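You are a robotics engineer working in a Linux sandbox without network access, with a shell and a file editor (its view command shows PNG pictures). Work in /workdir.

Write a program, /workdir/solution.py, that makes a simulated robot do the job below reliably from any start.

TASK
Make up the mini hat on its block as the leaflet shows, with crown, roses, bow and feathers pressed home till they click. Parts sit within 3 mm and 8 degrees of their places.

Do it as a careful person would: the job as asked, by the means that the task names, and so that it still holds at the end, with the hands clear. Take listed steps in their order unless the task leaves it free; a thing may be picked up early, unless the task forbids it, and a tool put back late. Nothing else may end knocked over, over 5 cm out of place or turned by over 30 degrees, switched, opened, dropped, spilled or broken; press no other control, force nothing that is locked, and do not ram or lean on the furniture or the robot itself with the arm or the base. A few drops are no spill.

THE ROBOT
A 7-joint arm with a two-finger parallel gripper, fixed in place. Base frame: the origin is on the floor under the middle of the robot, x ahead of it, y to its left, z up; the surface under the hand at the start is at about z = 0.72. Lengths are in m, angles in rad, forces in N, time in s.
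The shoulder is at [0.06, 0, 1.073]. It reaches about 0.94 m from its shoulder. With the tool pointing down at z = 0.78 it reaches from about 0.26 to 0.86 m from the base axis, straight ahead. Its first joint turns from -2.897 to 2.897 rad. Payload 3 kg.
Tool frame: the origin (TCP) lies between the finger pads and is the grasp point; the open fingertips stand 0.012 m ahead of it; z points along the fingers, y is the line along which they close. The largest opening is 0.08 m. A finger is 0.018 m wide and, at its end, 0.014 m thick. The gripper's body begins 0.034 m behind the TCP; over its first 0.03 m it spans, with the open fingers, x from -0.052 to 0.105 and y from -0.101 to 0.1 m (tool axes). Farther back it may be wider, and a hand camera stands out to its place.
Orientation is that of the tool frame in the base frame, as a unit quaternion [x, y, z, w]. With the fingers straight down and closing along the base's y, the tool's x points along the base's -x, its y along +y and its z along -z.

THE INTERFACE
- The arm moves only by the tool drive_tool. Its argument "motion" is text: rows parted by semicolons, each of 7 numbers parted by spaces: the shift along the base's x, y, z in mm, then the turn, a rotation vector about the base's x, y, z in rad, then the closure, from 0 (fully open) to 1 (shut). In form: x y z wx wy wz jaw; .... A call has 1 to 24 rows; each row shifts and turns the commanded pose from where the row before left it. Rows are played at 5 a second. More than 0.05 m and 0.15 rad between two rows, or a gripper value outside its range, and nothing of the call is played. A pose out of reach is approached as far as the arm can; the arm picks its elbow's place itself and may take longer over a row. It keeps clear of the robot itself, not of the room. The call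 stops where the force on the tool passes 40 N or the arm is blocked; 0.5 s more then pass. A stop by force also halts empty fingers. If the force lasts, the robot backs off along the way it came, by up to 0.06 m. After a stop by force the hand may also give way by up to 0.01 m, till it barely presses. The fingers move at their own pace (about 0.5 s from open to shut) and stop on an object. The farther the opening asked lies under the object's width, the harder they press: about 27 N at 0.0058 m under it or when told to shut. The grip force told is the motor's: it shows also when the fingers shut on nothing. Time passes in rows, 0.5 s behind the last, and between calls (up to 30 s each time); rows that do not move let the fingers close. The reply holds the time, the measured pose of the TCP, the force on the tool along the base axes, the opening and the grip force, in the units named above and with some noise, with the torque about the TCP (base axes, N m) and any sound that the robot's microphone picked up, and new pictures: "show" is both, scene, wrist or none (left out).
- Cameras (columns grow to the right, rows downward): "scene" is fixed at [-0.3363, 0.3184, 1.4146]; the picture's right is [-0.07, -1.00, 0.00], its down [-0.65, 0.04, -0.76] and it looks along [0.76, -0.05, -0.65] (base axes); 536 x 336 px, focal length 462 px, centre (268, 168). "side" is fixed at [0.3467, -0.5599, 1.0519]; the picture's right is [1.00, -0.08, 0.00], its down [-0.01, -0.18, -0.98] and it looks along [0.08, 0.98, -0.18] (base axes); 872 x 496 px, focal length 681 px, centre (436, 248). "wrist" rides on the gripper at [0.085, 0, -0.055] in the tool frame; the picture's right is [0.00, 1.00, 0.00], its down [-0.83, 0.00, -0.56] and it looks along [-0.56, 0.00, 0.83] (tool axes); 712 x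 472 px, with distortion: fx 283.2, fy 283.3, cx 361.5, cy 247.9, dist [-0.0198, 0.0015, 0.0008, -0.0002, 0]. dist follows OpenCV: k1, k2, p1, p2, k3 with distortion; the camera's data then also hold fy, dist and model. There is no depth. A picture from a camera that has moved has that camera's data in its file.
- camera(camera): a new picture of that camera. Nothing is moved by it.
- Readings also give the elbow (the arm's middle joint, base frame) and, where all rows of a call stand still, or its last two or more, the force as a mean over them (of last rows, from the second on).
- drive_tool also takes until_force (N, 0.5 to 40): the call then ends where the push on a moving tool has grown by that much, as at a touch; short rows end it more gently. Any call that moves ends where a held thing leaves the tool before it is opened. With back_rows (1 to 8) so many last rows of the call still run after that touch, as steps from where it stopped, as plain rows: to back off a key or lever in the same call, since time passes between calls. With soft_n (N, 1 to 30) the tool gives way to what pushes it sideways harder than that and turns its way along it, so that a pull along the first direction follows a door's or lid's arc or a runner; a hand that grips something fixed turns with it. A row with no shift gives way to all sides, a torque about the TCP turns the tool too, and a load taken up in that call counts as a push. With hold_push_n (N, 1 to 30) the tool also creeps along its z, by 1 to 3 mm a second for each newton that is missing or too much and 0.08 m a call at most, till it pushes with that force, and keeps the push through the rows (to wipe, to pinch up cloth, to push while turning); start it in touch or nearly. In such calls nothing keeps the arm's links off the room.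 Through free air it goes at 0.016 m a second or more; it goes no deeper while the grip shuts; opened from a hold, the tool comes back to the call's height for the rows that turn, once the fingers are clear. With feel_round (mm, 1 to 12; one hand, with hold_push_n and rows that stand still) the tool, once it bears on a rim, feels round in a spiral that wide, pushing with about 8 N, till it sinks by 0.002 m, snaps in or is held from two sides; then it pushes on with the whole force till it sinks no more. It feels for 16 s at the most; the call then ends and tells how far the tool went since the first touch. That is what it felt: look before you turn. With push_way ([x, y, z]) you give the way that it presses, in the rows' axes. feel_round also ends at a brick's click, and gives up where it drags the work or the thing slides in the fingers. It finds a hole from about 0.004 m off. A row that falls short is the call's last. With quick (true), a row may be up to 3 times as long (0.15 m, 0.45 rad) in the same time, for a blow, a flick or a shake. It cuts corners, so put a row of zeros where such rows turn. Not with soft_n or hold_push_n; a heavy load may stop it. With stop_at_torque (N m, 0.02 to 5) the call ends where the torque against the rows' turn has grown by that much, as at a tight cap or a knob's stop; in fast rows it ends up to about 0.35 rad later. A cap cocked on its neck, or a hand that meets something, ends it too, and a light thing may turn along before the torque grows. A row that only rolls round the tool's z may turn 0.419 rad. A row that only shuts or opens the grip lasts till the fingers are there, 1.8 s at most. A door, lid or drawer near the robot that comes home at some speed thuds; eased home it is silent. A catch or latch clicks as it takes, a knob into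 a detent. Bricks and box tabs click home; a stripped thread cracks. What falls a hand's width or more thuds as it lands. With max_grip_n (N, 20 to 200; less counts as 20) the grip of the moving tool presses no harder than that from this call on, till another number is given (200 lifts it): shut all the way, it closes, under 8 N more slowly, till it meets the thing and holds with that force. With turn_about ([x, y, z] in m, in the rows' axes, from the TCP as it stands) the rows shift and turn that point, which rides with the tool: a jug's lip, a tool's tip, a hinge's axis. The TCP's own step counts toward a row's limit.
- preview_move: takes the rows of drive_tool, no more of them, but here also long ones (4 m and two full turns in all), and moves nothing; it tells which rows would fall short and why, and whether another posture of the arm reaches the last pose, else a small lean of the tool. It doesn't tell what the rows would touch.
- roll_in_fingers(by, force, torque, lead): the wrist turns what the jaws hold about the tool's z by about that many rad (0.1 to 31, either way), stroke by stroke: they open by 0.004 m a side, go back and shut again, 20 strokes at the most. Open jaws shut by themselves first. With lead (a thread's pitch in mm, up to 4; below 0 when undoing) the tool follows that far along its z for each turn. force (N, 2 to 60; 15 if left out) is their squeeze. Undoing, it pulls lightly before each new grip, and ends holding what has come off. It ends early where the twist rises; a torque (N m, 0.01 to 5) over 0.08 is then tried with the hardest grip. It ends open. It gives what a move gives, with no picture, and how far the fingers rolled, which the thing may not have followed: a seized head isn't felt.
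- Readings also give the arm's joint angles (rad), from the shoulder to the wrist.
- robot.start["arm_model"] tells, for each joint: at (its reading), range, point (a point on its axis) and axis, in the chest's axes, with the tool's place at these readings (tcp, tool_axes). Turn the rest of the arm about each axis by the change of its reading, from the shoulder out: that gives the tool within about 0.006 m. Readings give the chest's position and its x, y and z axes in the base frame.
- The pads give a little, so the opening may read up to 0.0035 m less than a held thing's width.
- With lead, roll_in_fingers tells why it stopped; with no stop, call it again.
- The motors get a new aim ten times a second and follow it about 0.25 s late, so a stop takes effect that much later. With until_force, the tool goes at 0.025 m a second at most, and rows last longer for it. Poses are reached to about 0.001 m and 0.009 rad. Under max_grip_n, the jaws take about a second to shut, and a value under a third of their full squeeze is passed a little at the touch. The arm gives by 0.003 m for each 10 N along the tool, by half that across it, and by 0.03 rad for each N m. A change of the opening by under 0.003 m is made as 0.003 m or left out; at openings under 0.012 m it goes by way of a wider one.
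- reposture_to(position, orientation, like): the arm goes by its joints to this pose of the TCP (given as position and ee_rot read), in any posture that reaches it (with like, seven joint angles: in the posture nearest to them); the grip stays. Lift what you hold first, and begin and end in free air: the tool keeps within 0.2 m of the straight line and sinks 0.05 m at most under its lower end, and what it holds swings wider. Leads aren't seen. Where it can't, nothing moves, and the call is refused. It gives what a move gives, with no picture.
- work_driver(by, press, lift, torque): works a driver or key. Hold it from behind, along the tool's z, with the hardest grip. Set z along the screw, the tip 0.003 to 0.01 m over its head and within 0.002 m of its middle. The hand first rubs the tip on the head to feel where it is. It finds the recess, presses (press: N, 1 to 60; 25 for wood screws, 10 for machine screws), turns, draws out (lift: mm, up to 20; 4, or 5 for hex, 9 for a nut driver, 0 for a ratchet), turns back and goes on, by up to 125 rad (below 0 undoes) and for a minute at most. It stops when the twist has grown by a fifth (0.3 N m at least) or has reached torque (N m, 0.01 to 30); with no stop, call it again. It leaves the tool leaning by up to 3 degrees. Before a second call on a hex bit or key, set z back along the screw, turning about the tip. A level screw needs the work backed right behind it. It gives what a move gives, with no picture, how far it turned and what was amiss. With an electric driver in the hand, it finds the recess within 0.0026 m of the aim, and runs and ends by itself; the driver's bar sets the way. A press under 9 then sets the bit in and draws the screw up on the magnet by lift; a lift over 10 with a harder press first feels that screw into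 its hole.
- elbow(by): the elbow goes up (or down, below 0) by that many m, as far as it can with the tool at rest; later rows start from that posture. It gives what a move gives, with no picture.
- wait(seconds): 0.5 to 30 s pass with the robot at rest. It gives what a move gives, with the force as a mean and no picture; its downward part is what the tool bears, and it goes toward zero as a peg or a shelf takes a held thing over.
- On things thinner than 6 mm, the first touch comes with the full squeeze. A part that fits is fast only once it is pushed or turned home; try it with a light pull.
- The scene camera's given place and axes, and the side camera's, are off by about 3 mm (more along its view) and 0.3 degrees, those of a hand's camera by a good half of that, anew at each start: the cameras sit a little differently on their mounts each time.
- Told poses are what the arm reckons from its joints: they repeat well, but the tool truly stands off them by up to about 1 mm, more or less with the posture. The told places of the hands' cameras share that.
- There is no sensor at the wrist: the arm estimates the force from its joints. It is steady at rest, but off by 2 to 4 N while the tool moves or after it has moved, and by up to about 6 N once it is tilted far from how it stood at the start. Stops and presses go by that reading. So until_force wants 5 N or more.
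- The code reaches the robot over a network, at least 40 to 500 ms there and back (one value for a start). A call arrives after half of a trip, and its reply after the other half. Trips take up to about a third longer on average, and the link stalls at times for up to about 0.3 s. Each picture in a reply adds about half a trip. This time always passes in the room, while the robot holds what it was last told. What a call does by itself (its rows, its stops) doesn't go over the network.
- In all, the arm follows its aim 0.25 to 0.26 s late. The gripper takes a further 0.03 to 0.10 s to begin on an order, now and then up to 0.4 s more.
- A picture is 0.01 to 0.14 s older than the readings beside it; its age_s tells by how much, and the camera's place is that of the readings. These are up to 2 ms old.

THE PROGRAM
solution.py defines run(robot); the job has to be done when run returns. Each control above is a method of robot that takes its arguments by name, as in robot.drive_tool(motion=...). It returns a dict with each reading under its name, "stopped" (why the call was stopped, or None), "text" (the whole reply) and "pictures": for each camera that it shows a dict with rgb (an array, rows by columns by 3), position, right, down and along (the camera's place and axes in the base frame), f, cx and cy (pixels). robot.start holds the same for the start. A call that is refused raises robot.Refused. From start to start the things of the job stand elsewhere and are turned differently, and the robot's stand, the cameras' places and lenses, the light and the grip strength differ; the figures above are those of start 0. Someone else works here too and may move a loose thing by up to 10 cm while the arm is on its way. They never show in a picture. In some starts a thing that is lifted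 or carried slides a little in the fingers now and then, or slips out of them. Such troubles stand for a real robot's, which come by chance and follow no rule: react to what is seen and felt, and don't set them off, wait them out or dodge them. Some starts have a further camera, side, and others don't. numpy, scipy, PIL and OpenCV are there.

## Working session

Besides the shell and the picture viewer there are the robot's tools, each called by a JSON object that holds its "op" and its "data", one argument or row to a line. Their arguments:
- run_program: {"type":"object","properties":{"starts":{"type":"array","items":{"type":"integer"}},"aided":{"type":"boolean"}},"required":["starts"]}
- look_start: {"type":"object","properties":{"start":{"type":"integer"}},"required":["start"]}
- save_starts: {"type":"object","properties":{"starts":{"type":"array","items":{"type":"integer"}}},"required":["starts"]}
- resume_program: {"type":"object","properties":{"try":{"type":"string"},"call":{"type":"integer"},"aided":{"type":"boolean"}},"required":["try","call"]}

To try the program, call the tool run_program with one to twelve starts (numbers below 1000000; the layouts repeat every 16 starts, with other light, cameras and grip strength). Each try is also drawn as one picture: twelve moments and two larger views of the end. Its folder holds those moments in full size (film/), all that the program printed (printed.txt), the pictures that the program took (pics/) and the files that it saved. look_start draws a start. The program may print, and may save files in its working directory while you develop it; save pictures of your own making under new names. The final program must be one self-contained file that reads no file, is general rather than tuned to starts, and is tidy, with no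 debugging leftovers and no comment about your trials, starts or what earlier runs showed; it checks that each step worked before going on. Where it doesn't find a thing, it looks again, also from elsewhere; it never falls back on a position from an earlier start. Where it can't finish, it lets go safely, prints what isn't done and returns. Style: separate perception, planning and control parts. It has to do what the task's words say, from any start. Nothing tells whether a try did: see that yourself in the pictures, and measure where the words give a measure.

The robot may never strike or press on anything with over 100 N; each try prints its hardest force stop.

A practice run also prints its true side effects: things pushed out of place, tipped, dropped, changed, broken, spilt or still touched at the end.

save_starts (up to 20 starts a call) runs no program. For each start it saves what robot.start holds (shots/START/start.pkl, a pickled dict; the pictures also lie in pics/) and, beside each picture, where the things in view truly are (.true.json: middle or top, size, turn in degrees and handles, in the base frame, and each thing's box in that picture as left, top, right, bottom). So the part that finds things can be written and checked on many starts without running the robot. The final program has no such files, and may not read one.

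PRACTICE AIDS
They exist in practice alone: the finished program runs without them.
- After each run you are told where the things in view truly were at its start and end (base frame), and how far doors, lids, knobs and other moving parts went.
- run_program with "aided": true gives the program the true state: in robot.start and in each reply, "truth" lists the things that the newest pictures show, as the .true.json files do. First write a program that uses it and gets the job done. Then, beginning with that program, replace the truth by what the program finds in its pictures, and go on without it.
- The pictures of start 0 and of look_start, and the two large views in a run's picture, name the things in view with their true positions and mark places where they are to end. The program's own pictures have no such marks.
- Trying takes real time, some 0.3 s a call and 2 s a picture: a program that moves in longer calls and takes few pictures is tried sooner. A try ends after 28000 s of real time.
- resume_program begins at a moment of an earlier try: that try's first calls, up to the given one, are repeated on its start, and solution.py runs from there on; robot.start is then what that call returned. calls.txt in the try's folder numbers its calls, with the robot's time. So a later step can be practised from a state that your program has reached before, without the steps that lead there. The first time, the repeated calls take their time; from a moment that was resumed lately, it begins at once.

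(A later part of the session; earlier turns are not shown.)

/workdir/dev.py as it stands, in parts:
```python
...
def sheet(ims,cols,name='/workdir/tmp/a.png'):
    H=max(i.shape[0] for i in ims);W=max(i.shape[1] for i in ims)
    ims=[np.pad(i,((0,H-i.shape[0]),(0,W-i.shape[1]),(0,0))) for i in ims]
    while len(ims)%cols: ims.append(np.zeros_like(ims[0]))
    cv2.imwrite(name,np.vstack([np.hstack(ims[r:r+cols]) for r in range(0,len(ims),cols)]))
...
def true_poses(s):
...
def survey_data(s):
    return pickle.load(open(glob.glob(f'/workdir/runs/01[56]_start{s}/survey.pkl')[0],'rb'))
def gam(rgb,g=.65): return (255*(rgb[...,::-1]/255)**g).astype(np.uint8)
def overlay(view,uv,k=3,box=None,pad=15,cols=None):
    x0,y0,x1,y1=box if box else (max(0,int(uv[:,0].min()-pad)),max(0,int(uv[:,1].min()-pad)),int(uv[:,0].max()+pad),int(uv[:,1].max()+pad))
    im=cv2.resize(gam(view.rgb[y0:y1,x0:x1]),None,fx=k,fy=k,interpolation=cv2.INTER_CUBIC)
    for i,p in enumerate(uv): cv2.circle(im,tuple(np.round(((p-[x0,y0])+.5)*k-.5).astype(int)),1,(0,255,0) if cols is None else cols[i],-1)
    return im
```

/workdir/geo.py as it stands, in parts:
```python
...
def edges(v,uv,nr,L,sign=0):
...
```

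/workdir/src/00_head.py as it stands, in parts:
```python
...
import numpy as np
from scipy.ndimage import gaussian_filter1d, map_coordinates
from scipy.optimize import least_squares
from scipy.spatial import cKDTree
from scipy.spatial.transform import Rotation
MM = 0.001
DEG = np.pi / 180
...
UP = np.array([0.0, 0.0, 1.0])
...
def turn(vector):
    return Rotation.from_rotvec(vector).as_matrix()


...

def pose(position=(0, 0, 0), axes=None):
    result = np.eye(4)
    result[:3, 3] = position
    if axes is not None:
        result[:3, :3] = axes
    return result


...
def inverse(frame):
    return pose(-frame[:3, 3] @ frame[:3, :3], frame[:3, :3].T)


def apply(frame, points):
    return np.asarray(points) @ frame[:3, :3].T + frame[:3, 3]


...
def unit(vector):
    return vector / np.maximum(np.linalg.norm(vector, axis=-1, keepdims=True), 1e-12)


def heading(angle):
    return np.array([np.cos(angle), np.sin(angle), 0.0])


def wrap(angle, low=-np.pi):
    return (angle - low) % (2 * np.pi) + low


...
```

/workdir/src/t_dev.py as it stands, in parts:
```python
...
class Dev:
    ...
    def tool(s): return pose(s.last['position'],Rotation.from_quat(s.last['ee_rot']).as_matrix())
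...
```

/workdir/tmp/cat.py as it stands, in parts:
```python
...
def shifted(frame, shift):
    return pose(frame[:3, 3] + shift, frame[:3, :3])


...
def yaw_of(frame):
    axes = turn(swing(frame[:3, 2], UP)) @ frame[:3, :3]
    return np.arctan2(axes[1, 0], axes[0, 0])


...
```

View /workdir/tmp/a.png

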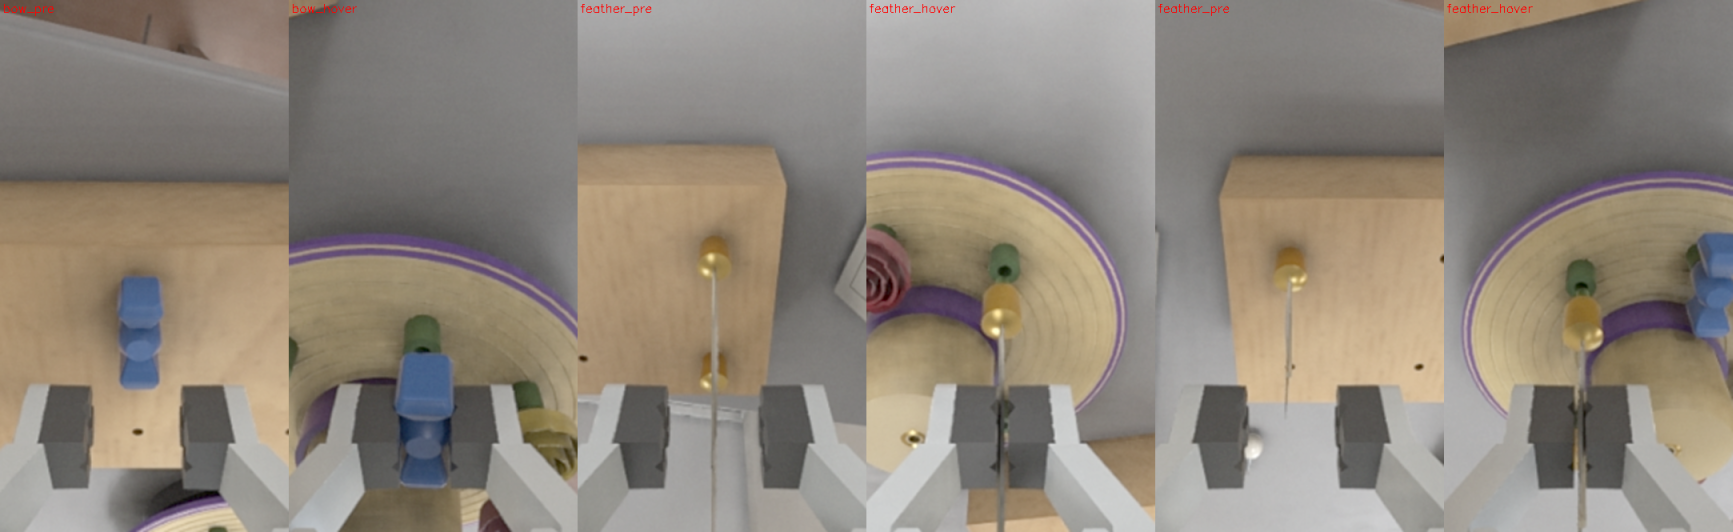

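```bash
cd /workdir && sed -i 's/from scipy.spatial import cKDTree/from scipy.spatial import ConvexHull, cKDTree/' src/00_head.py && cat > src/10_models.py <<'EOF'


# ======================================================================================
# Shapes of the parts and of the hand (given in mm, kept in m)
# ======================================================================================

class Piece:
    """A convex solid of one colour."""

    def __init__(self, colour, corners):
        self.colour = colour
        self.corners = np.array(corners, float) * MM
        self.hull = ConvexHull(self.corners)
        self.planes = np.unique(self.hull.equations.round(6), axis=0)
        self.middle = self.corners.mean(0)
        self.radius = np.linalg.norm(self.corners - self.middle, axis=1).max()

    def entry(self, eye, ends, grow=0.0):
        """Share of the way from eye to each end at which the ray enters; inf where it misses."""
        result = np.full(len(ends), np.inf)
        near = np.linalg.norm(np.cross(unit(ends - eye), self.middle - eye), axis=1) < self.radius + 2 * grow
        height = self.planes[:, :3] @ eye + self.planes[:, 3] - grow
        rate = (ends[near] - eye) @ self.planes[:, :3].T + 1e-15
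        crossing = -height / rate
        enter = np.where(rate < 0, crossing, 0).max(1)
        result[near] = np.where(enter < np.where(rate > 0, crossing, np.inf).min(1), enter, np.inf)
        return result

    def skin(self, spacing):
        """Points spread over the surface."""
        faces = self.corners[self.hull.simplices]
        areas = np.linalg.norm(np.cross(faces[:, 1] - faces[:, 0], faces[:, 2] - faces[:, 0]), axis=1) / 2
        faces = np.repeat(faces, np.ceil(5 * areas / spacing ** 2).astype(int), axis=0)
        weights = np.random.default_rng(0).dirichlet((1, 1, 1), len(faces))
        return np.vstack([self.corners, np.einsum('ij,ijk->ik', weights, faces)])


@dataclass(eq=False)
class Part:
    name: str
    pieces: list
    rings: list = field(default_factory=list)   # circles on top faces: x, y, z, radius
    grips: list = field(default_factory=list)   # middle x, y, z, turn of the closing line from y, width
    rests: list = field(default_factory=list)   # ways of lying on the table: rotation vector
    period: float = 0.0                         # turn about z that leaves it unchanged; 0 if round
    lead: float = 0.0                           # how far it travels into or onto its seat
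    clicks: bool = False

    def __post_init__(self):
        self.corners = np.vstack([piece.corners for piece in self.pieces])
        self.middle = (self.corners.min(0) + self.corners.max(0)) / 2
        self.radius = np.linalg.norm(self.corners - self.middle, axis=1).max()
        spacing = 2.5 * MM if self.radius < 0.06 else 4 * MM
        self.skin = thinned(np.vstack([piece.skin(spacing) for piece in self.pieces]), spacing)


def thinned(points, spacing):
    """The first point of each cell of a grid."""
    return points[np.unique(np.floor(points / spacing), axis=0, return_index=True)[1]]


def circle(x, y, z, radius, count):
    angles = np.arange(count) * 2 * np.pi / count
    return np.c_[x + radius * np.cos(angles), y + radius * np.sin(angles), np.full(count, z)]


def lathe(colour, profile, x=0.0, y=0.0):
    sides = int(np.clip(8 * np.sqrt(max(radius for radius, _ in profile)), 12, 72))
    return Piece(colour, np.vstack([circle(x, y, z, radius, sides) for radius, z in profile]))


def box(colour, xs, ys, zs):
    return Piece(colour, [(x, y, z) for x in xs for y in ys for z in zs])


def tube(colour, inner, outer, height, count=24):
    angles = np.arange(count + 1) * 2 * np.pi / count
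    return [Piece(colour, [heading(a) * r + UP * z for a in ends for r in (inner, outer) for z in (0, height)])
            for ends in zip(angles, angles[1:])]


def stem():
    return lathe('green', [(1.2, -9), (1.8, -8), (1.8, 0)])


def make_rose(colour):
    bloom = lathe(colour, [(9.5, 3.5), (12.4, 7), (13.4, 12.5), (10.5, 16), (4.5, 19)])
    return Part(colour + ' rose', [bloom, lathe('green', [(4.5, 0), (5, 3.5)]), stem()],
                grips=[(0, 0, 11, 0, 27)], lead=9 * MM, clicks=True)


def make_bow():
    sections = [(4, 2.5, 5.5, 11.5), (14.5, 5.5, 2, 15.5), (16.5, 4.5, 3.5, 14)]
    wings = [Piece('blue', [(side * x, y, z) for x, half, *zs in sections for y in (-half, half) for z in zs])
             for side in (-1, 1)]
    knot = lathe('blue', [(4.5, 0), (6, 3), (6, 13), (3.5, 17)])
    return Part('bow', [knot, *wings, stem()], grips=[(0, 0, 9, 0, 12)], period=np.pi, lead=9 * MM, clicks=True)


def make_feather(name):
    blades = [[(-1.5, 16), (1.5, 16), (-8, 35), (8, 30), (-7, 48), (15, 48)],
              [(-7, 48), (15, 48), (-1, 64), (20, 64), (8, 75), (22, 80)]]
    vane = [Piece('vane', [(x, y, z) for x, z in blade for y in (-0.6, 0.6)]) for blade in blades]
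    ferrule = lathe('brass', [(6, 0), (6, 13), (3, 16)])
    return Part(name, [ferrule, *vane, stem()], grips=[(3, 0, 52, 0, 3)], period=2 * np.pi, lead=9 * MM, clicks=True)


SOCKETS = {name: heading(angle * DEG)[:2] * 52 for name, angle in (
    ('red rose', 195), ('pink rose', 245), ('yellow rose', 295), ('bow', 345),
    ('left feather', 145), ('right feather', 35))}
RACK_HOLES = [(x, y, 44) for x in (-30, 30) for y in (-90, -30, 30, 90)]

BLOCK = Part('block', [lathe('brown', [(60, 20), (60, 28)]), lathe('black', [(62, 0), (62, 12)]),
                       lathe('brown', [(17.5, 28), (17.5, 49), (12.5, 58)])], rings=[(0, 0, 58, 3.2)])
RACK = Part('rack', [box('wood', (-55, 55), (-115, 115), (0, 44))], period=np.pi)
BRIM = Part('brim', [lathe('straw', [(80, 0), (80, 3.5)]), lathe('straw', [(22, 3.5), (22, 15), (20.5, 18.4)]),
                     *[lathe('green', [(5.45, 3.5), (5.45, 14.3)], *at) for at in SOCKETS.values()]],
            rings=[(0, 0, 3.56, 75.3), (0, 0, 18.4, 18.1), *[(*at, 14.3, 2.37) for at in SOCKETS.values()]],
            grips=[(0, 0, 11, 0, 44)], period=2 * np.pi, lead=30 * MM)
CROWN = Part('crown', [lathe('straw', [(25.5, 0), (25.5, 41), (22, 45)])],
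             rings=[(0, 0, 45.5, 4.5), (0, 0, 45.5, 2.0)], grips=[(0, 0, 30, 0, 51)], lead=26.5 * MM, clicks=True)
BAND = Part('band', tube('purple', 26.6, 29, 13), grips=[(0, 0, 7, 0, 58)], lead=45 * MM)
PIN = Part('pin', [lathe('pearl', [(4, -10), (6.3, -6), (7.5, -1), (7.3, 2.5), (5.8, 6.5), (3.5, 9), (1, 10)]),
                   lathe('steel', [(0.7, -45), (1.4, -44), (1.4, -10)])], grips=[(0, 0, 0, 0, 15)], lead=35 * MM)
ROSES = [make_rose(colour) for colour in ('red', 'pink', 'yellow')]
BOW = make_bow()
FEATHERS = [make_feather(name) for name in ('left feather', 'right feather')]
TRIMMINGS = [*ROSES, BOW, *FEATHERS]


def finger_boxes(gap):
    """Lowest and highest corners of the boxes round both fingers, in tool axes."""
    inner = gap / 2 / MM
    right = [((-9.5, inner, -8), (9.5, inner + 15.5, 12.5)), ((-11, inner + 1, -34), (11, inner + 27, -8))]
    left = [((low[0], -high[1], low[2]), (high[0], -low[1], high[2])) for low, high in right]
    return np.array(right + left) * MM


BODY_BOXES = np.array([((-32, -104, -130), (32, 104, -34)), ((-55, -25, -100), (-30, 25, -45)),
                       ((30, -22, -110), (118, 22, -47)), ((-70, -70, -290), (70, 70, -100))]) * MM
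EOF
cat > src/20_views.py <<'EOF'


# ======================================================================================
# Perception: pictures of the hand camera
# ======================================================================================

CAMERA_PITCH = np.arctan2(85, 125)
CAMERA_MOUNT = pose((0.085, 0, -0.055), turn((0, -CAMERA_PITCH, 0)) @ turn(UP * np.pi / 2))

# Hue in the plane of log(R/G) and log(B/G) with its tolerance, least and greatest saturation.
COLOURS = {
    'brown': (-42, 10, 0.25, 0.75), 'straw': (-71, 8, 0.25, 0.8), 'wood': (-61, 6, 0.3, 1.1),
    'purple': (68, 16, 0.25, 1.3), 'blue': (128, 14, 0.3, 1.8), 'green': (-125, 20, 0.25, 1.3),
    'red': (0, 12, 0.55, 1.8), 'pink': (17, 16, 0.25, 0.62), 'yellow': (-80, 8, 0.55, 1.8),
    'brass': (-67, 7, 0.75, 2.2)}


@dataclass
class Lens:
    """What is peculiar to the hand camera: where it truly sits, and its colour cast."""
    mount: np.ndarray
    white: np.ndarray


class View:
    def __init__(self, picture, gap, lens):
        self.rgb, self.gap, self.lens = picture['rgb'], gap, lens
        axes = Rotation.from_matrix(np.array([picture[k] for k in ('right', 'down', 'along')]).T).as_matrix()
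        self.tool = pose(picture['position'], axes) @ inverse(CAMERA_MOUNT)
        self.focal = np.array([picture['f'], picture.get('fy', picture['f'])])
        self.centre = np.array([picture['cx'], picture['cy']]) - 0.5
        self.distortion = picture.get('dist', np.zeros(5))
        self.image = self.rgb.astype(np.float32)
        self.maps = {}

    @property
    def camera(self):
        return self.tool @ self.lens.mount

    def project(self, points):
        """Pixels of points; those behind the camera or far out of its field go off the picture."""
        local = apply(inverse(self.camera), points)
        depth = np.maximum(local[..., 2], 1e-4)
        x, y = np.clip(local[..., 0] / depth, -2, 2), np.clip(local[..., 1] / depth, -2, 2)
        k1, k2, p1, p2, k3 = self.distortion
        r = x * x + y * y
        gain = 1 + r * (k1 + r * (k2 + r * k3))
        bent = [x * gain + 2 * p1 * x * y + p2 * (r + 2 * x * x), y * gain + p1 * (r + 2 * y * y) + 2 * p2 * x * y]
        return np.stack(bent, -1) * self.focal + self.centre

    def pixel_rates(self, points, directions):
        """Pixels that each point moves along a direction of the picture, per m along the base axes."""
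        camera = self.camera
        local = apply(inverse(camera), points)
        slope = np.sum(directions * local[:, :2], 1) / local[:, 2]
        return np.c_[directions, -slope] @ camera[:3, :3].T * (self.focal[0] / local[:, 2:])

    def free(self):
        """1 where the picture shows something else than the fingers."""
        if 'free' not in self.maps:
            mask = np.ones(self.rgb.shape[:2], np.uint8)
            for low, high in finger_boxes(self.gap):
                corners = np.array(np.meshgrid(*zip(low - MM * np.array([1, 0, 0]), high))).reshape(3, -1).T
                pixels = cv2.convexHull(self.project(apply(self.tool, corners)).astype(np.float32))
                cv2.fillConvexPoly(mask, pixels.round().astype(np.int32), 0)
            mask[int(self.project(apply(self.tool, (0.032, 0, -0.034)))[1]):] = 0
            mask[:2] = mask[-2:] = mask[:, :2] = mask[:, -2:] = 0
            self.maps['free'] = cv2.erode(mask, np.ones((3, 3))).astype(np.float32)
        return self.maps['free']

    def likeness(self, colour):
        """How well each pixel has that colour, from 0 to 1."""
        if colour not in self.maps:
            light = np.log(cv2.GaussianBlur(self.image, (0, 0), 0.9) + 4)
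            tint = light[..., ::2] - light[..., 1:2] - self.lens.white.astype(np.float32)
            saturation = np.hypot(tint[..., 0], tint[..., 1])
            if colour in COLOURS:
                hue, tolerance, least, most = COLOURS[colour]
                off = wrap(np.arctan2(tint[..., 1], tint[..., 0]) - hue * DEG) / (tolerance * DEG)
                excess = np.log((saturation + 1e-6) / np.clip(saturation, least, most)) / 0.2
                result = np.exp(-0.5 * (off ** 4 / 2 + excess ** 2))
            else:
                result = np.exp(-0.5 * (saturation / 0.2) ** 4)
            self.maps[colour] = result.astype(np.float32)
        return self.maps[colour]


def sample(image, pixels):
    """Values of a picture at a table of pixels; 0 outside of it."""
    return cv2.remap(image, pixels.astype(np.float32), None, cv2.INTER_LINEAR)


def edge_profiles(view, pixels, normals, reach):
    """Steps along the normals through the pixels, and the change of colour per pixel at each step."""
    steps = np.arange(-reach - 2, reach + 2.01, 0.5)
    line = pixels[:, None] + normals[:, None] * steps[:, None]
    along = normals[:, None, ::-1] * (1, -1)
    colours = sum(sample(view.image, line + along * k) for k in (-1, 0, 1)) / 3
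    change = 2 * gaussian_filter1d(colours, 1.3, axis=1, order=1)
    change /= colours.mean((1, 2), keepdims=True) + 15
    clear = minimum_filter1d(sample(view.free(), line), 5, axis=1)
    return steps[4:-4], change[:, 4:-4], clear[:, 4:-4]


def nearest_edges(steps, strength, reach):
    """Place and strength of the most likely edge of each profile."""
    inner = strength[:, 1:-1]
    peaks = inner * (inner >= strength[:, :-2]) * (inner > strength[:, 2:])
    best = np.argmax(np.sqrt(peaks) * np.exp(-0.5 * (steps[1:-1] / (0.7 * reach)) ** 2), axis=1)
    rows = np.arange(len(best))
    before, peak, after = (strength[rows, best + k] for k in range(3))
    fraction = np.clip(0.5 * (before - after) / np.minimum(before - 2 * peak + after, -1e-9), -1, 1)
    return steps[best + 1] + 0.5 * fraction, peaks[rows, best]


def calibrate(picture, gap):
    """The camera's colour cast from the light fingers, and its true place from the dark pads' edges."""
    lens = Lens(CAMERA_MOUNT.copy(), np.zeros(2))
    view = View(picture, gap, lens)
    shanks = np.array([[(11, side * (gap / 2 / MM + 16 + k), -20 - k) for k in range(-4, 5)] for side in (-1, 1)])
    light = np.log(sample(cv2.blur(view.image, (5, 5)), view.project(apply(view.tool, shanks * MM))) + 4)
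    lens.white = np.median(light[..., ::2] - light[..., 1:2], axis=(0, 1)) + (0.02, 0.03)

    corners = np.array([(7.83, 3.85, 10.29), (7.83, 9.85, 10.29), (10.22, 8.74, -4.98),
                        (-6.8, 7.52, -6.65), (-6.8, 2.52, -6.65)]) * MM + (0, gap / 2, 0)
    points, outward = [], []
    for side in (-1, 1):
        chain = apply(view.tool, corners * (1, side, 1))
        for start, end in zip(chain, chain[1:]):
            points.append(start + (end - start) * np.linspace(0.2, 0.8, 10)[:, None])
            across = unit(np.diff(view.project([start, end]), axis=0))[:, ::-1] * (side, -side)
            outward.append(np.repeat(across, 10, axis=0))
    points, outward = np.vstack(points), np.vstack(outward)
    view.maps['free'] = np.ones(view.rgb.shape[:2], np.float32)
    for reach in (20, 8, 3, 2):
        steps, change, _ = edge_profiles(view, view.project(points), outward, reach)
        strength = np.maximum(change.sum(2), 0)
        rates = -view.pixel_rates(points, outward) @ view.tool[:3, :3]
        if reach > 3:
            shift = best_guess(steps, np.sqrt(strength), rates, np.full(3, reach * 0.13 * MM))
        else:
            shift = robust_step(rates, *nearest_edges(steps, strength, reach), np.full(3, 5 * MM), np.zeros(3))
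        lens.mount[:3, 3] += shift
    return lens


def best_guess(steps, evidence, rates, spread):
    """Of many random small moves, the one that brings the most outline points onto edges."""
    evidence = gaussian_filter1d(evidence, max(1.5, len(steps) / 30), axis=1)
    evidence[:, [0, -1]] = evidence.mean() / 2
    generator, best = np.random.default_rng(0), np.zeros(len(spread))
    for scale in (1, 0.4, 0.15):
        moves = np.vstack([best, best + generator.normal(size=(400, len(spread))) * spread * scale])
        index = np.clip((moves @ rates.T - steps[0]) * 2 + 0.5, 0, len(steps) - 1).astype(int)
        merit = evidence[np.arange(len(rates)), index].mean(1)
        best = moves[np.argmax(merit * (1 - 0.015 * np.sum((moves / (spread + 1e-12)) ** 2, axis=1)))]
    return best


def robust_step(rates, offsets, strength, spread, gone):
    """Least-squares move onto the edges found, held back by what is known of the pose."""
    trust = strength / (strength + 0.04) * min(1, 60 / len(rates))
    scaled, move = rates * spread, np.zeros(len(spread))
    for width in (2, 1, 0.6, 0.6):
        weights = trust / (1 + ((scaled @ move - offsets) / width) ** 2) ** 2
        normal = (scaled.T * weights) @ scaled + np.eye(len(spread))
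        move = np.linalg.solve(normal, scaled.T @ (weights * offsets) - gone / (spread + 1e-12))
    return move * spread
EOF
sed -i 's/from scipy.ndimage import gaussian_filter1d, map_coordinates/from scipy.ndimage import gaussian_filter1d, minimum_filter1d/; /^from scipy.optimize/d' src/00_head.py
cat > tmp/a.py <<'EOF'
import sys; sys.path.insert(0,'.')
t=__import__('time').time()
from dev import *
print(time.time()-t,CAMERA_MOUNT, [len(p.skin) for p in (BLOCK,RACK,BRIM,CROWN,BAND,BOW)])
ims=[]
for s in range(16):
    S,p0=survey_data(s)
    L=[calibrate(p,.08) for p in [p0]+S[::2]]
    M=np.array([(l.mount-CAMERA_MOUNT)[:3,3]*1000 for l in L]); W=np.array([l.white for l in L])
    print(s,M[0],np.median(M,0),M.std(0),W[0],W.std(0))
    if s in(0,6):
        v=View(p0,.08,L[0]); ims.append((gam(v.rgb)*(.5+.5*v.free()[...,None])).astype(np.uint8)[280:])
sheet(ims,2)
EOF
python3 tmp/a.py
```

```text
0.6310057640075684 [[ 0.   -0.83 -0.56  0.09]
 [ 1.    0.    0.    0.  ]
 [ 0.   -0.56  0.83 -0.06]
 [ 0.    0.    0.    1.  ]] [5119, 5652, 1719, 2072, 892, 346]
0 [-0.57 -1.27 -0.76] [-0.57 -1.27 -0.76] [0.02 0.01 0.01] [ 0.02 -0.01] [0.01 0.01]
1 [ 0.44 -0.51 -1.81] [ 0.43 -0.5  -1.79] [0.02 0.01 0.01] [0.03 0.03] [0.01 0.01]
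2 [-1.36  0.15 -1.62] [-1.34  0.14 -1.62] [0.02 0.01 0.01] [-0.01  0.04] [0.01 0.01]
3 [ 0.09 -0.27  1.33] [ 0.09 -0.27  1.33] [0.02 0.01 0.01] [-0.03  0.06] [0.01 0.01]
4 [ 2.79 -0.38 -0.8 ] [ 2.78 -0.38 -0.8 ] [0.02 0.01 0.01] [0.01 0.02] [0.02 0.02]
5 [0.71 0.85 0.62] [0.73 0.83 0.61] [0.02 0.01 0.01] [ 0.02 -0.  ] [0.01 0.01]
6 [ 1.9   0.61 -3.07] [ 1.88  0.62 -3.07] [0.02 0.01 0.02] [0.03 0.  ] [0.02 0.01]
7 [ 1.59 -2.68  2.47] [ 1.57 -2.67  2.47] [0.03 0.02 0.02] [-0.05  0.06] [0.02 0.02]
8 [0.74 0.29 2.02] [0.71 0.3  2.05] [0.03 0.02 0.02] [0.   0.07] [0.01 0.01]
9 [ 0.58 -0.14 -0.34] [ 0.58 -0.15 -0.36] [0.01 0.01 0.02] [0.02 0.02] [0.   0.01]
10 [ 0.91  0.27 -1.41] [ 0.91  0.27 -1.41] [0.03 0.01 0.03] [-0.02  0.05] [0.02 0.01]
11 [0.02 0.63 1.77] [0.   0.64 1.77] [0.02 0.01 0.01] [-0.01  0.03] [0.01 0.01]
12 [0.1  0.92 0.35] [0.06 0.93 0.37] [0.03 0.   0.02] [ 0.08 -0.06] [0.02 0.02]
13 [-1.6   1.78  1.58] [-1.6   1.8   1.58] [0.01 0.01 0.01] [0.02 0.01] [0.01 0.01]
14 [-1.63 -0.67  1.18] [-1.62 -0.68  1.18] [0.06 0.01 0.03] [ 0.01 -0.  ] [0.01 0.01]
15 [ 0.8  -2.17 -0.6 ] [ 0.78 -2.17 -0.6 ] [0.03 0.01 0.02] [ 0.05 -0.04] [0.02 0.02]
```

View /workdir/tmp/a.png

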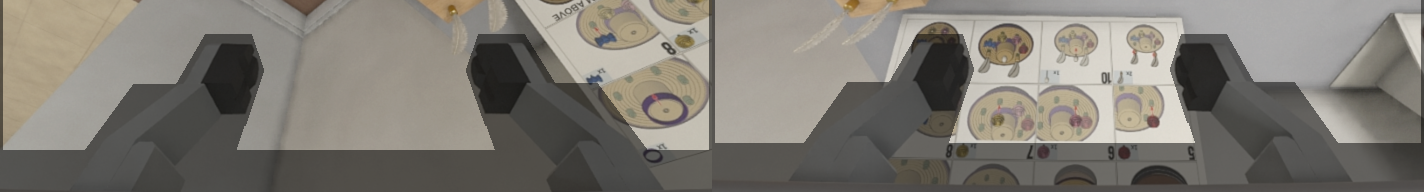

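```bash
cd /workdir && cat > src/30_fit.py <<'EOF'


# ======================================================================================
# Perception: fitting a part's outline to pictures
# ======================================================================================

@dataclass
class Fit:
    pose: np.ndarray
    support: float = 0.0    # share of the outline that lies on edges
    colour: float = 0.0     # how well the colours within the outline agree
    seen: int = 0           # outline points in sight

    @property
    def score(self):
        return self.support * np.sqrt(self.colour) * min(1, self.seen / 25)


def spread(x=0.0, y=0.0, z=0.0, about_x=0.0, about_y=0.0, about_z=0.0):
    """How far a pose may be off, from mm and degrees."""
    return np.array([x * MM, y * MM, z * MM, about_x * DEG, about_y * DEG, about_z * DEG])


def trace(points, pixels):
    """Evenly spaced points of a closed line, and its outward normals in the picture."""
    sides = np.roll(pixels, -1, axis=0) - pixels
    ends = np.cumsum(np.linalg.norm(sides, axis=1))
    count = int(np.clip(ends[-1] / 3, 8, 90))
    at = (np.arange(count) + 0.5) * ends[-1] / count
    index = np.minimum(np.searchsorted(ends, at), len(ends) - 1)
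    back = ((ends[index] - at) / np.maximum(np.linalg.norm(sides[index], axis=1), 1e-9))[:, None]
    clockwise = np.sign(np.sum(pixels[:, 0] * sides[:, 1] - pixels[:, 1] * sides[:, 0]))
    return (points[index] * back + points[(index + 1) % len(points)] * (1 - back),
            unit(sides[index, ::-1] * (1, -1)) * clockwise)


def outline(part, frame, view, others=()):
    """Visible outline of a part: points in the base frame, normals and colours ('' for rings)."""
    eye = apply(inverse(frame), view.camera[:3, 3])
    lines = []
    for piece in part.pieces:
        pixels = view.project(apply(frame, piece.corners))
        rim = cv2.convexHull(pixels.astype(np.float32), returnPoints=False)[:, 0]
        lines.append((*trace(piece.corners[rim], pixels[rim]), piece.colour))
    for ring in part.rings:
        points = circle(*ring, 96) * MM
        if eye[2] > points[0, 2]:
            lines.append((*trace(points, view.project(apply(frame, points))), ''))
    points = apply(frame, np.vstack([line[0] for line in lines]))
    normals = np.vstack([line[1] for line in lines])
    colours = np.concatenate([[line[2]] * len(line[0]) for line in lines])

    rates = view.pixel_rates(points, normals)
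    beside = points + (colours != '')[:, None] * rates / np.maximum(np.sum(rates ** 2, 1, keepdims=True), 1)
    beside = apply(inverse(frame), beside)
    front = 1 - 0.7 * MM / np.linalg.norm(beside - eye, axis=1)
    shown = sample(view.free(), view.project(points)[None])[0] > 0.99
    for piece in part.pieces:
        entry = piece.entry(eye, beside)
        shown &= (entry > front) & (np.isinf(entry) | (colours != piece.colour))
    for other, other_frame in others:
        eye, ends = apply(inverse(other_frame), view.camera[:3, 3]), apply(inverse(other_frame), points)
        if np.linalg.norm(np.cross(unit(ends - eye), other.middle - eye), axis=1).min() < other.radius + MM:
            for piece in other.pieces:
                shown &= piece.entry(eye, ends, 0.5 * MM) > front - 0.005
    return points[shown], normals[shown], colours[shown]


def colour_profiles(view, pixels, normals, colours, steps):
    """Likeness to the outline's colour just inside and just outside of each step."""
    inside, outside = np.ones((2, len(pixels), len(steps)))
    for colour in set(colours) - {''}:
        rows = colours == colour
        for result, offset in ((inside, -1.5), (outside, 2.5)):
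            line = pixels[rows, None] + normals[rows, None] * (steps + offset)[:, None]
            result[rows] = sample(view.likeness(colour), line)
    return inside, outside


def fit(part, start, views, doubt, others=(), axes=np.eye(3), pivot=None):
    """The pose near start at which the part's outline best matches the views.

    doubt is the spread of the shifts along and the turns about the given axes through the pivot.
    """
    pivot = part.middle if pivot is None else pivot
    frame, gone, result = start, np.zeros(6), Fit(start)
    for reach in (None, 3, 2, 1.5):
        centre = apply(frame, pivot)
        lines = [(view, *outline(part, frame, view, others)) for view in views]
        lines = [line for line in lines if len(line[1]) > 2]
        if not lines:
            return Fit(start)
        rates = []
        for view, points, normals, _ in lines:
            shifts = view.pixel_rates(points, normals)
            rates.append(np.c_[shifts @ axes, np.cross(points - centre, shifts) @ axes])
        rates = np.vstack(rates)
        wide = reach or int(np.clip(2.5 * np.linalg.norm(rates * doubt, axis=1).mean() + 3, 4, 45))
        profiles = []
        for view, points, normals, colours in lines:
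            pixels = view.project(points)
            steps, change, clear = edge_profiles(view, pixels, normals, wide)
            profiles.append([np.linalg.norm(change, axis=2) * (clear > 0.5),
                             *colour_profiles(view, pixels, normals, colours, steps)])
        strength, inside, outside = np.concatenate(profiles, axis=1)
        if reach is None:
            evidence = strength / (strength + 0.08) * (0.25 + inside * (1 - 0.6 * outside))
            move = best_guess(steps, evidence, rates, doubt)
        else:
            offsets, peaks = nearest_edges(steps, strength * (0.5 + 0.5 * inside), reach)
            move = robust_step(rates, offsets, peaks, doubt, gone)
            on_edge = np.exp(-0.5 * ((rates @ move - offsets) / 0.8) ** 2) * peaks ** 2 / (peaks ** 2 + 0.025 ** 2)
            coloured = np.concatenate([line[3] for line in lines]) != ''
            result = Fit(start, on_edge.mean(), np.sum(inside[coloured, len(steps) // 2 - 1]) / max(coloured.sum(), 1),
                         len(rates))
        gone = gone + move
        frame = pose(centre + axes @ move[:3], turn(axes @ move[3:])) @ pose(-centre) @ frame
    result.pose = frame
    return result
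EOF
cat > tmp/t1.py <<'EOF'
import sys; sys.path.insert(0,'.')
from dev import *
S,p0=survey_data(6); lens=calibrate(p0,.08); TP=true_poses(6)
P={p.name:p for p in [BLOCK,RACK,BRIM,CROWN,BAND,PIN,*TRIMMINGS]}
def load(f): return [(s[0],View(s[1],s[4] if isinstance(s[4],float) else .08,lens)) for s in pickle.load(open(f,'rb'))]
if __name__=='__main__':
  A=load('runs/003_start6/close6.pkl'); B=load('runs/005_start6/close.pkl'); C=load('runs/006_start6/close.pkl'); D=load('runs/011_start6/close.pkl')
  sets={'block':A[0:4],'brim':A[4:8],'band':A[8:11],'crown':B[6:10],'pin':A[14:17],'red rose':A[17:21],'pink rose':A[17:21],'bow':B[10:14],'left feather':A[21:25],'rack':A[17:25]}
  ims=[]
  for n,V in sets.items():
    V=[v for _,v in V]; oth=[(P[k],T) for k,T in TP.items() if k!=n]
    t=time.time(); f=fit(P[n],shifted(TP[n],[.002,-.002,0]),V,spread(3,3,0,0,0,5 if P[n].period or n=='pin' else 0),oth); t=time.time()-t
    print(n,((f.pose-TP[n])[:3,3]*1000),'%.1f'%(wrap(yaw_of(f.pose)-yaw_of(TP[n]))/DEG),'sup %.2f col %.2f n %d t %.2f'%(f.support,f.colour,f.seen,t))
    for v in V[:2]:
        uv=v.project(outline(P[n],f.pose,v,oth)[0])
        if len(uv): ims.append(overlay(v,uv,k=min(6,290/(np.ptp(uv,axis=0).max()+16)),pad=8))
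  sheet(ims,5)
EOF
python3 tmp/t1.py
```

```text
block [ 0.95 -2.33  0.  ] 0.0 sup 0.34 col 0.88 n 528 t 0.45
brim [ 0.69 -0.4   0.  ] -0.3 sup 0.66 col 0.46 n 1965 t 0.77
band [ 0.75 -0.7   0.  ] 0.0 sup 0.45 col 1.00 n 975 t 0.36
crown [ 0.88 -0.8   0.  ] 0.0 sup 0.66 col 1.00 n 460 t 0.34
pin [-0.28 -0.06  0.  ] -2.2 sup 0.59 col 0.98 n 333 t 0.17
red rose [-0.09 -1.43  0.  ] 0.0 sup 0.41 col 0.93 n 299 t 0.35
pink rose [ 0.88 -0.76  0.  ] 0.0 sup 0.47 col 0.98 n 244 t 0.31
bow [-0.  -0.7  0. ] -0.3 sup 0.55 col 0.78 n 235 t 0.22
left feather [ 0.96 -0.39  0.  ] 1.7 sup 0.41 col 0.84 n 434 t 0.35
rack [-0.   -0.84  0.  ] -0.3 sup 0.82 col 0.93 n 387 t 0.51
```

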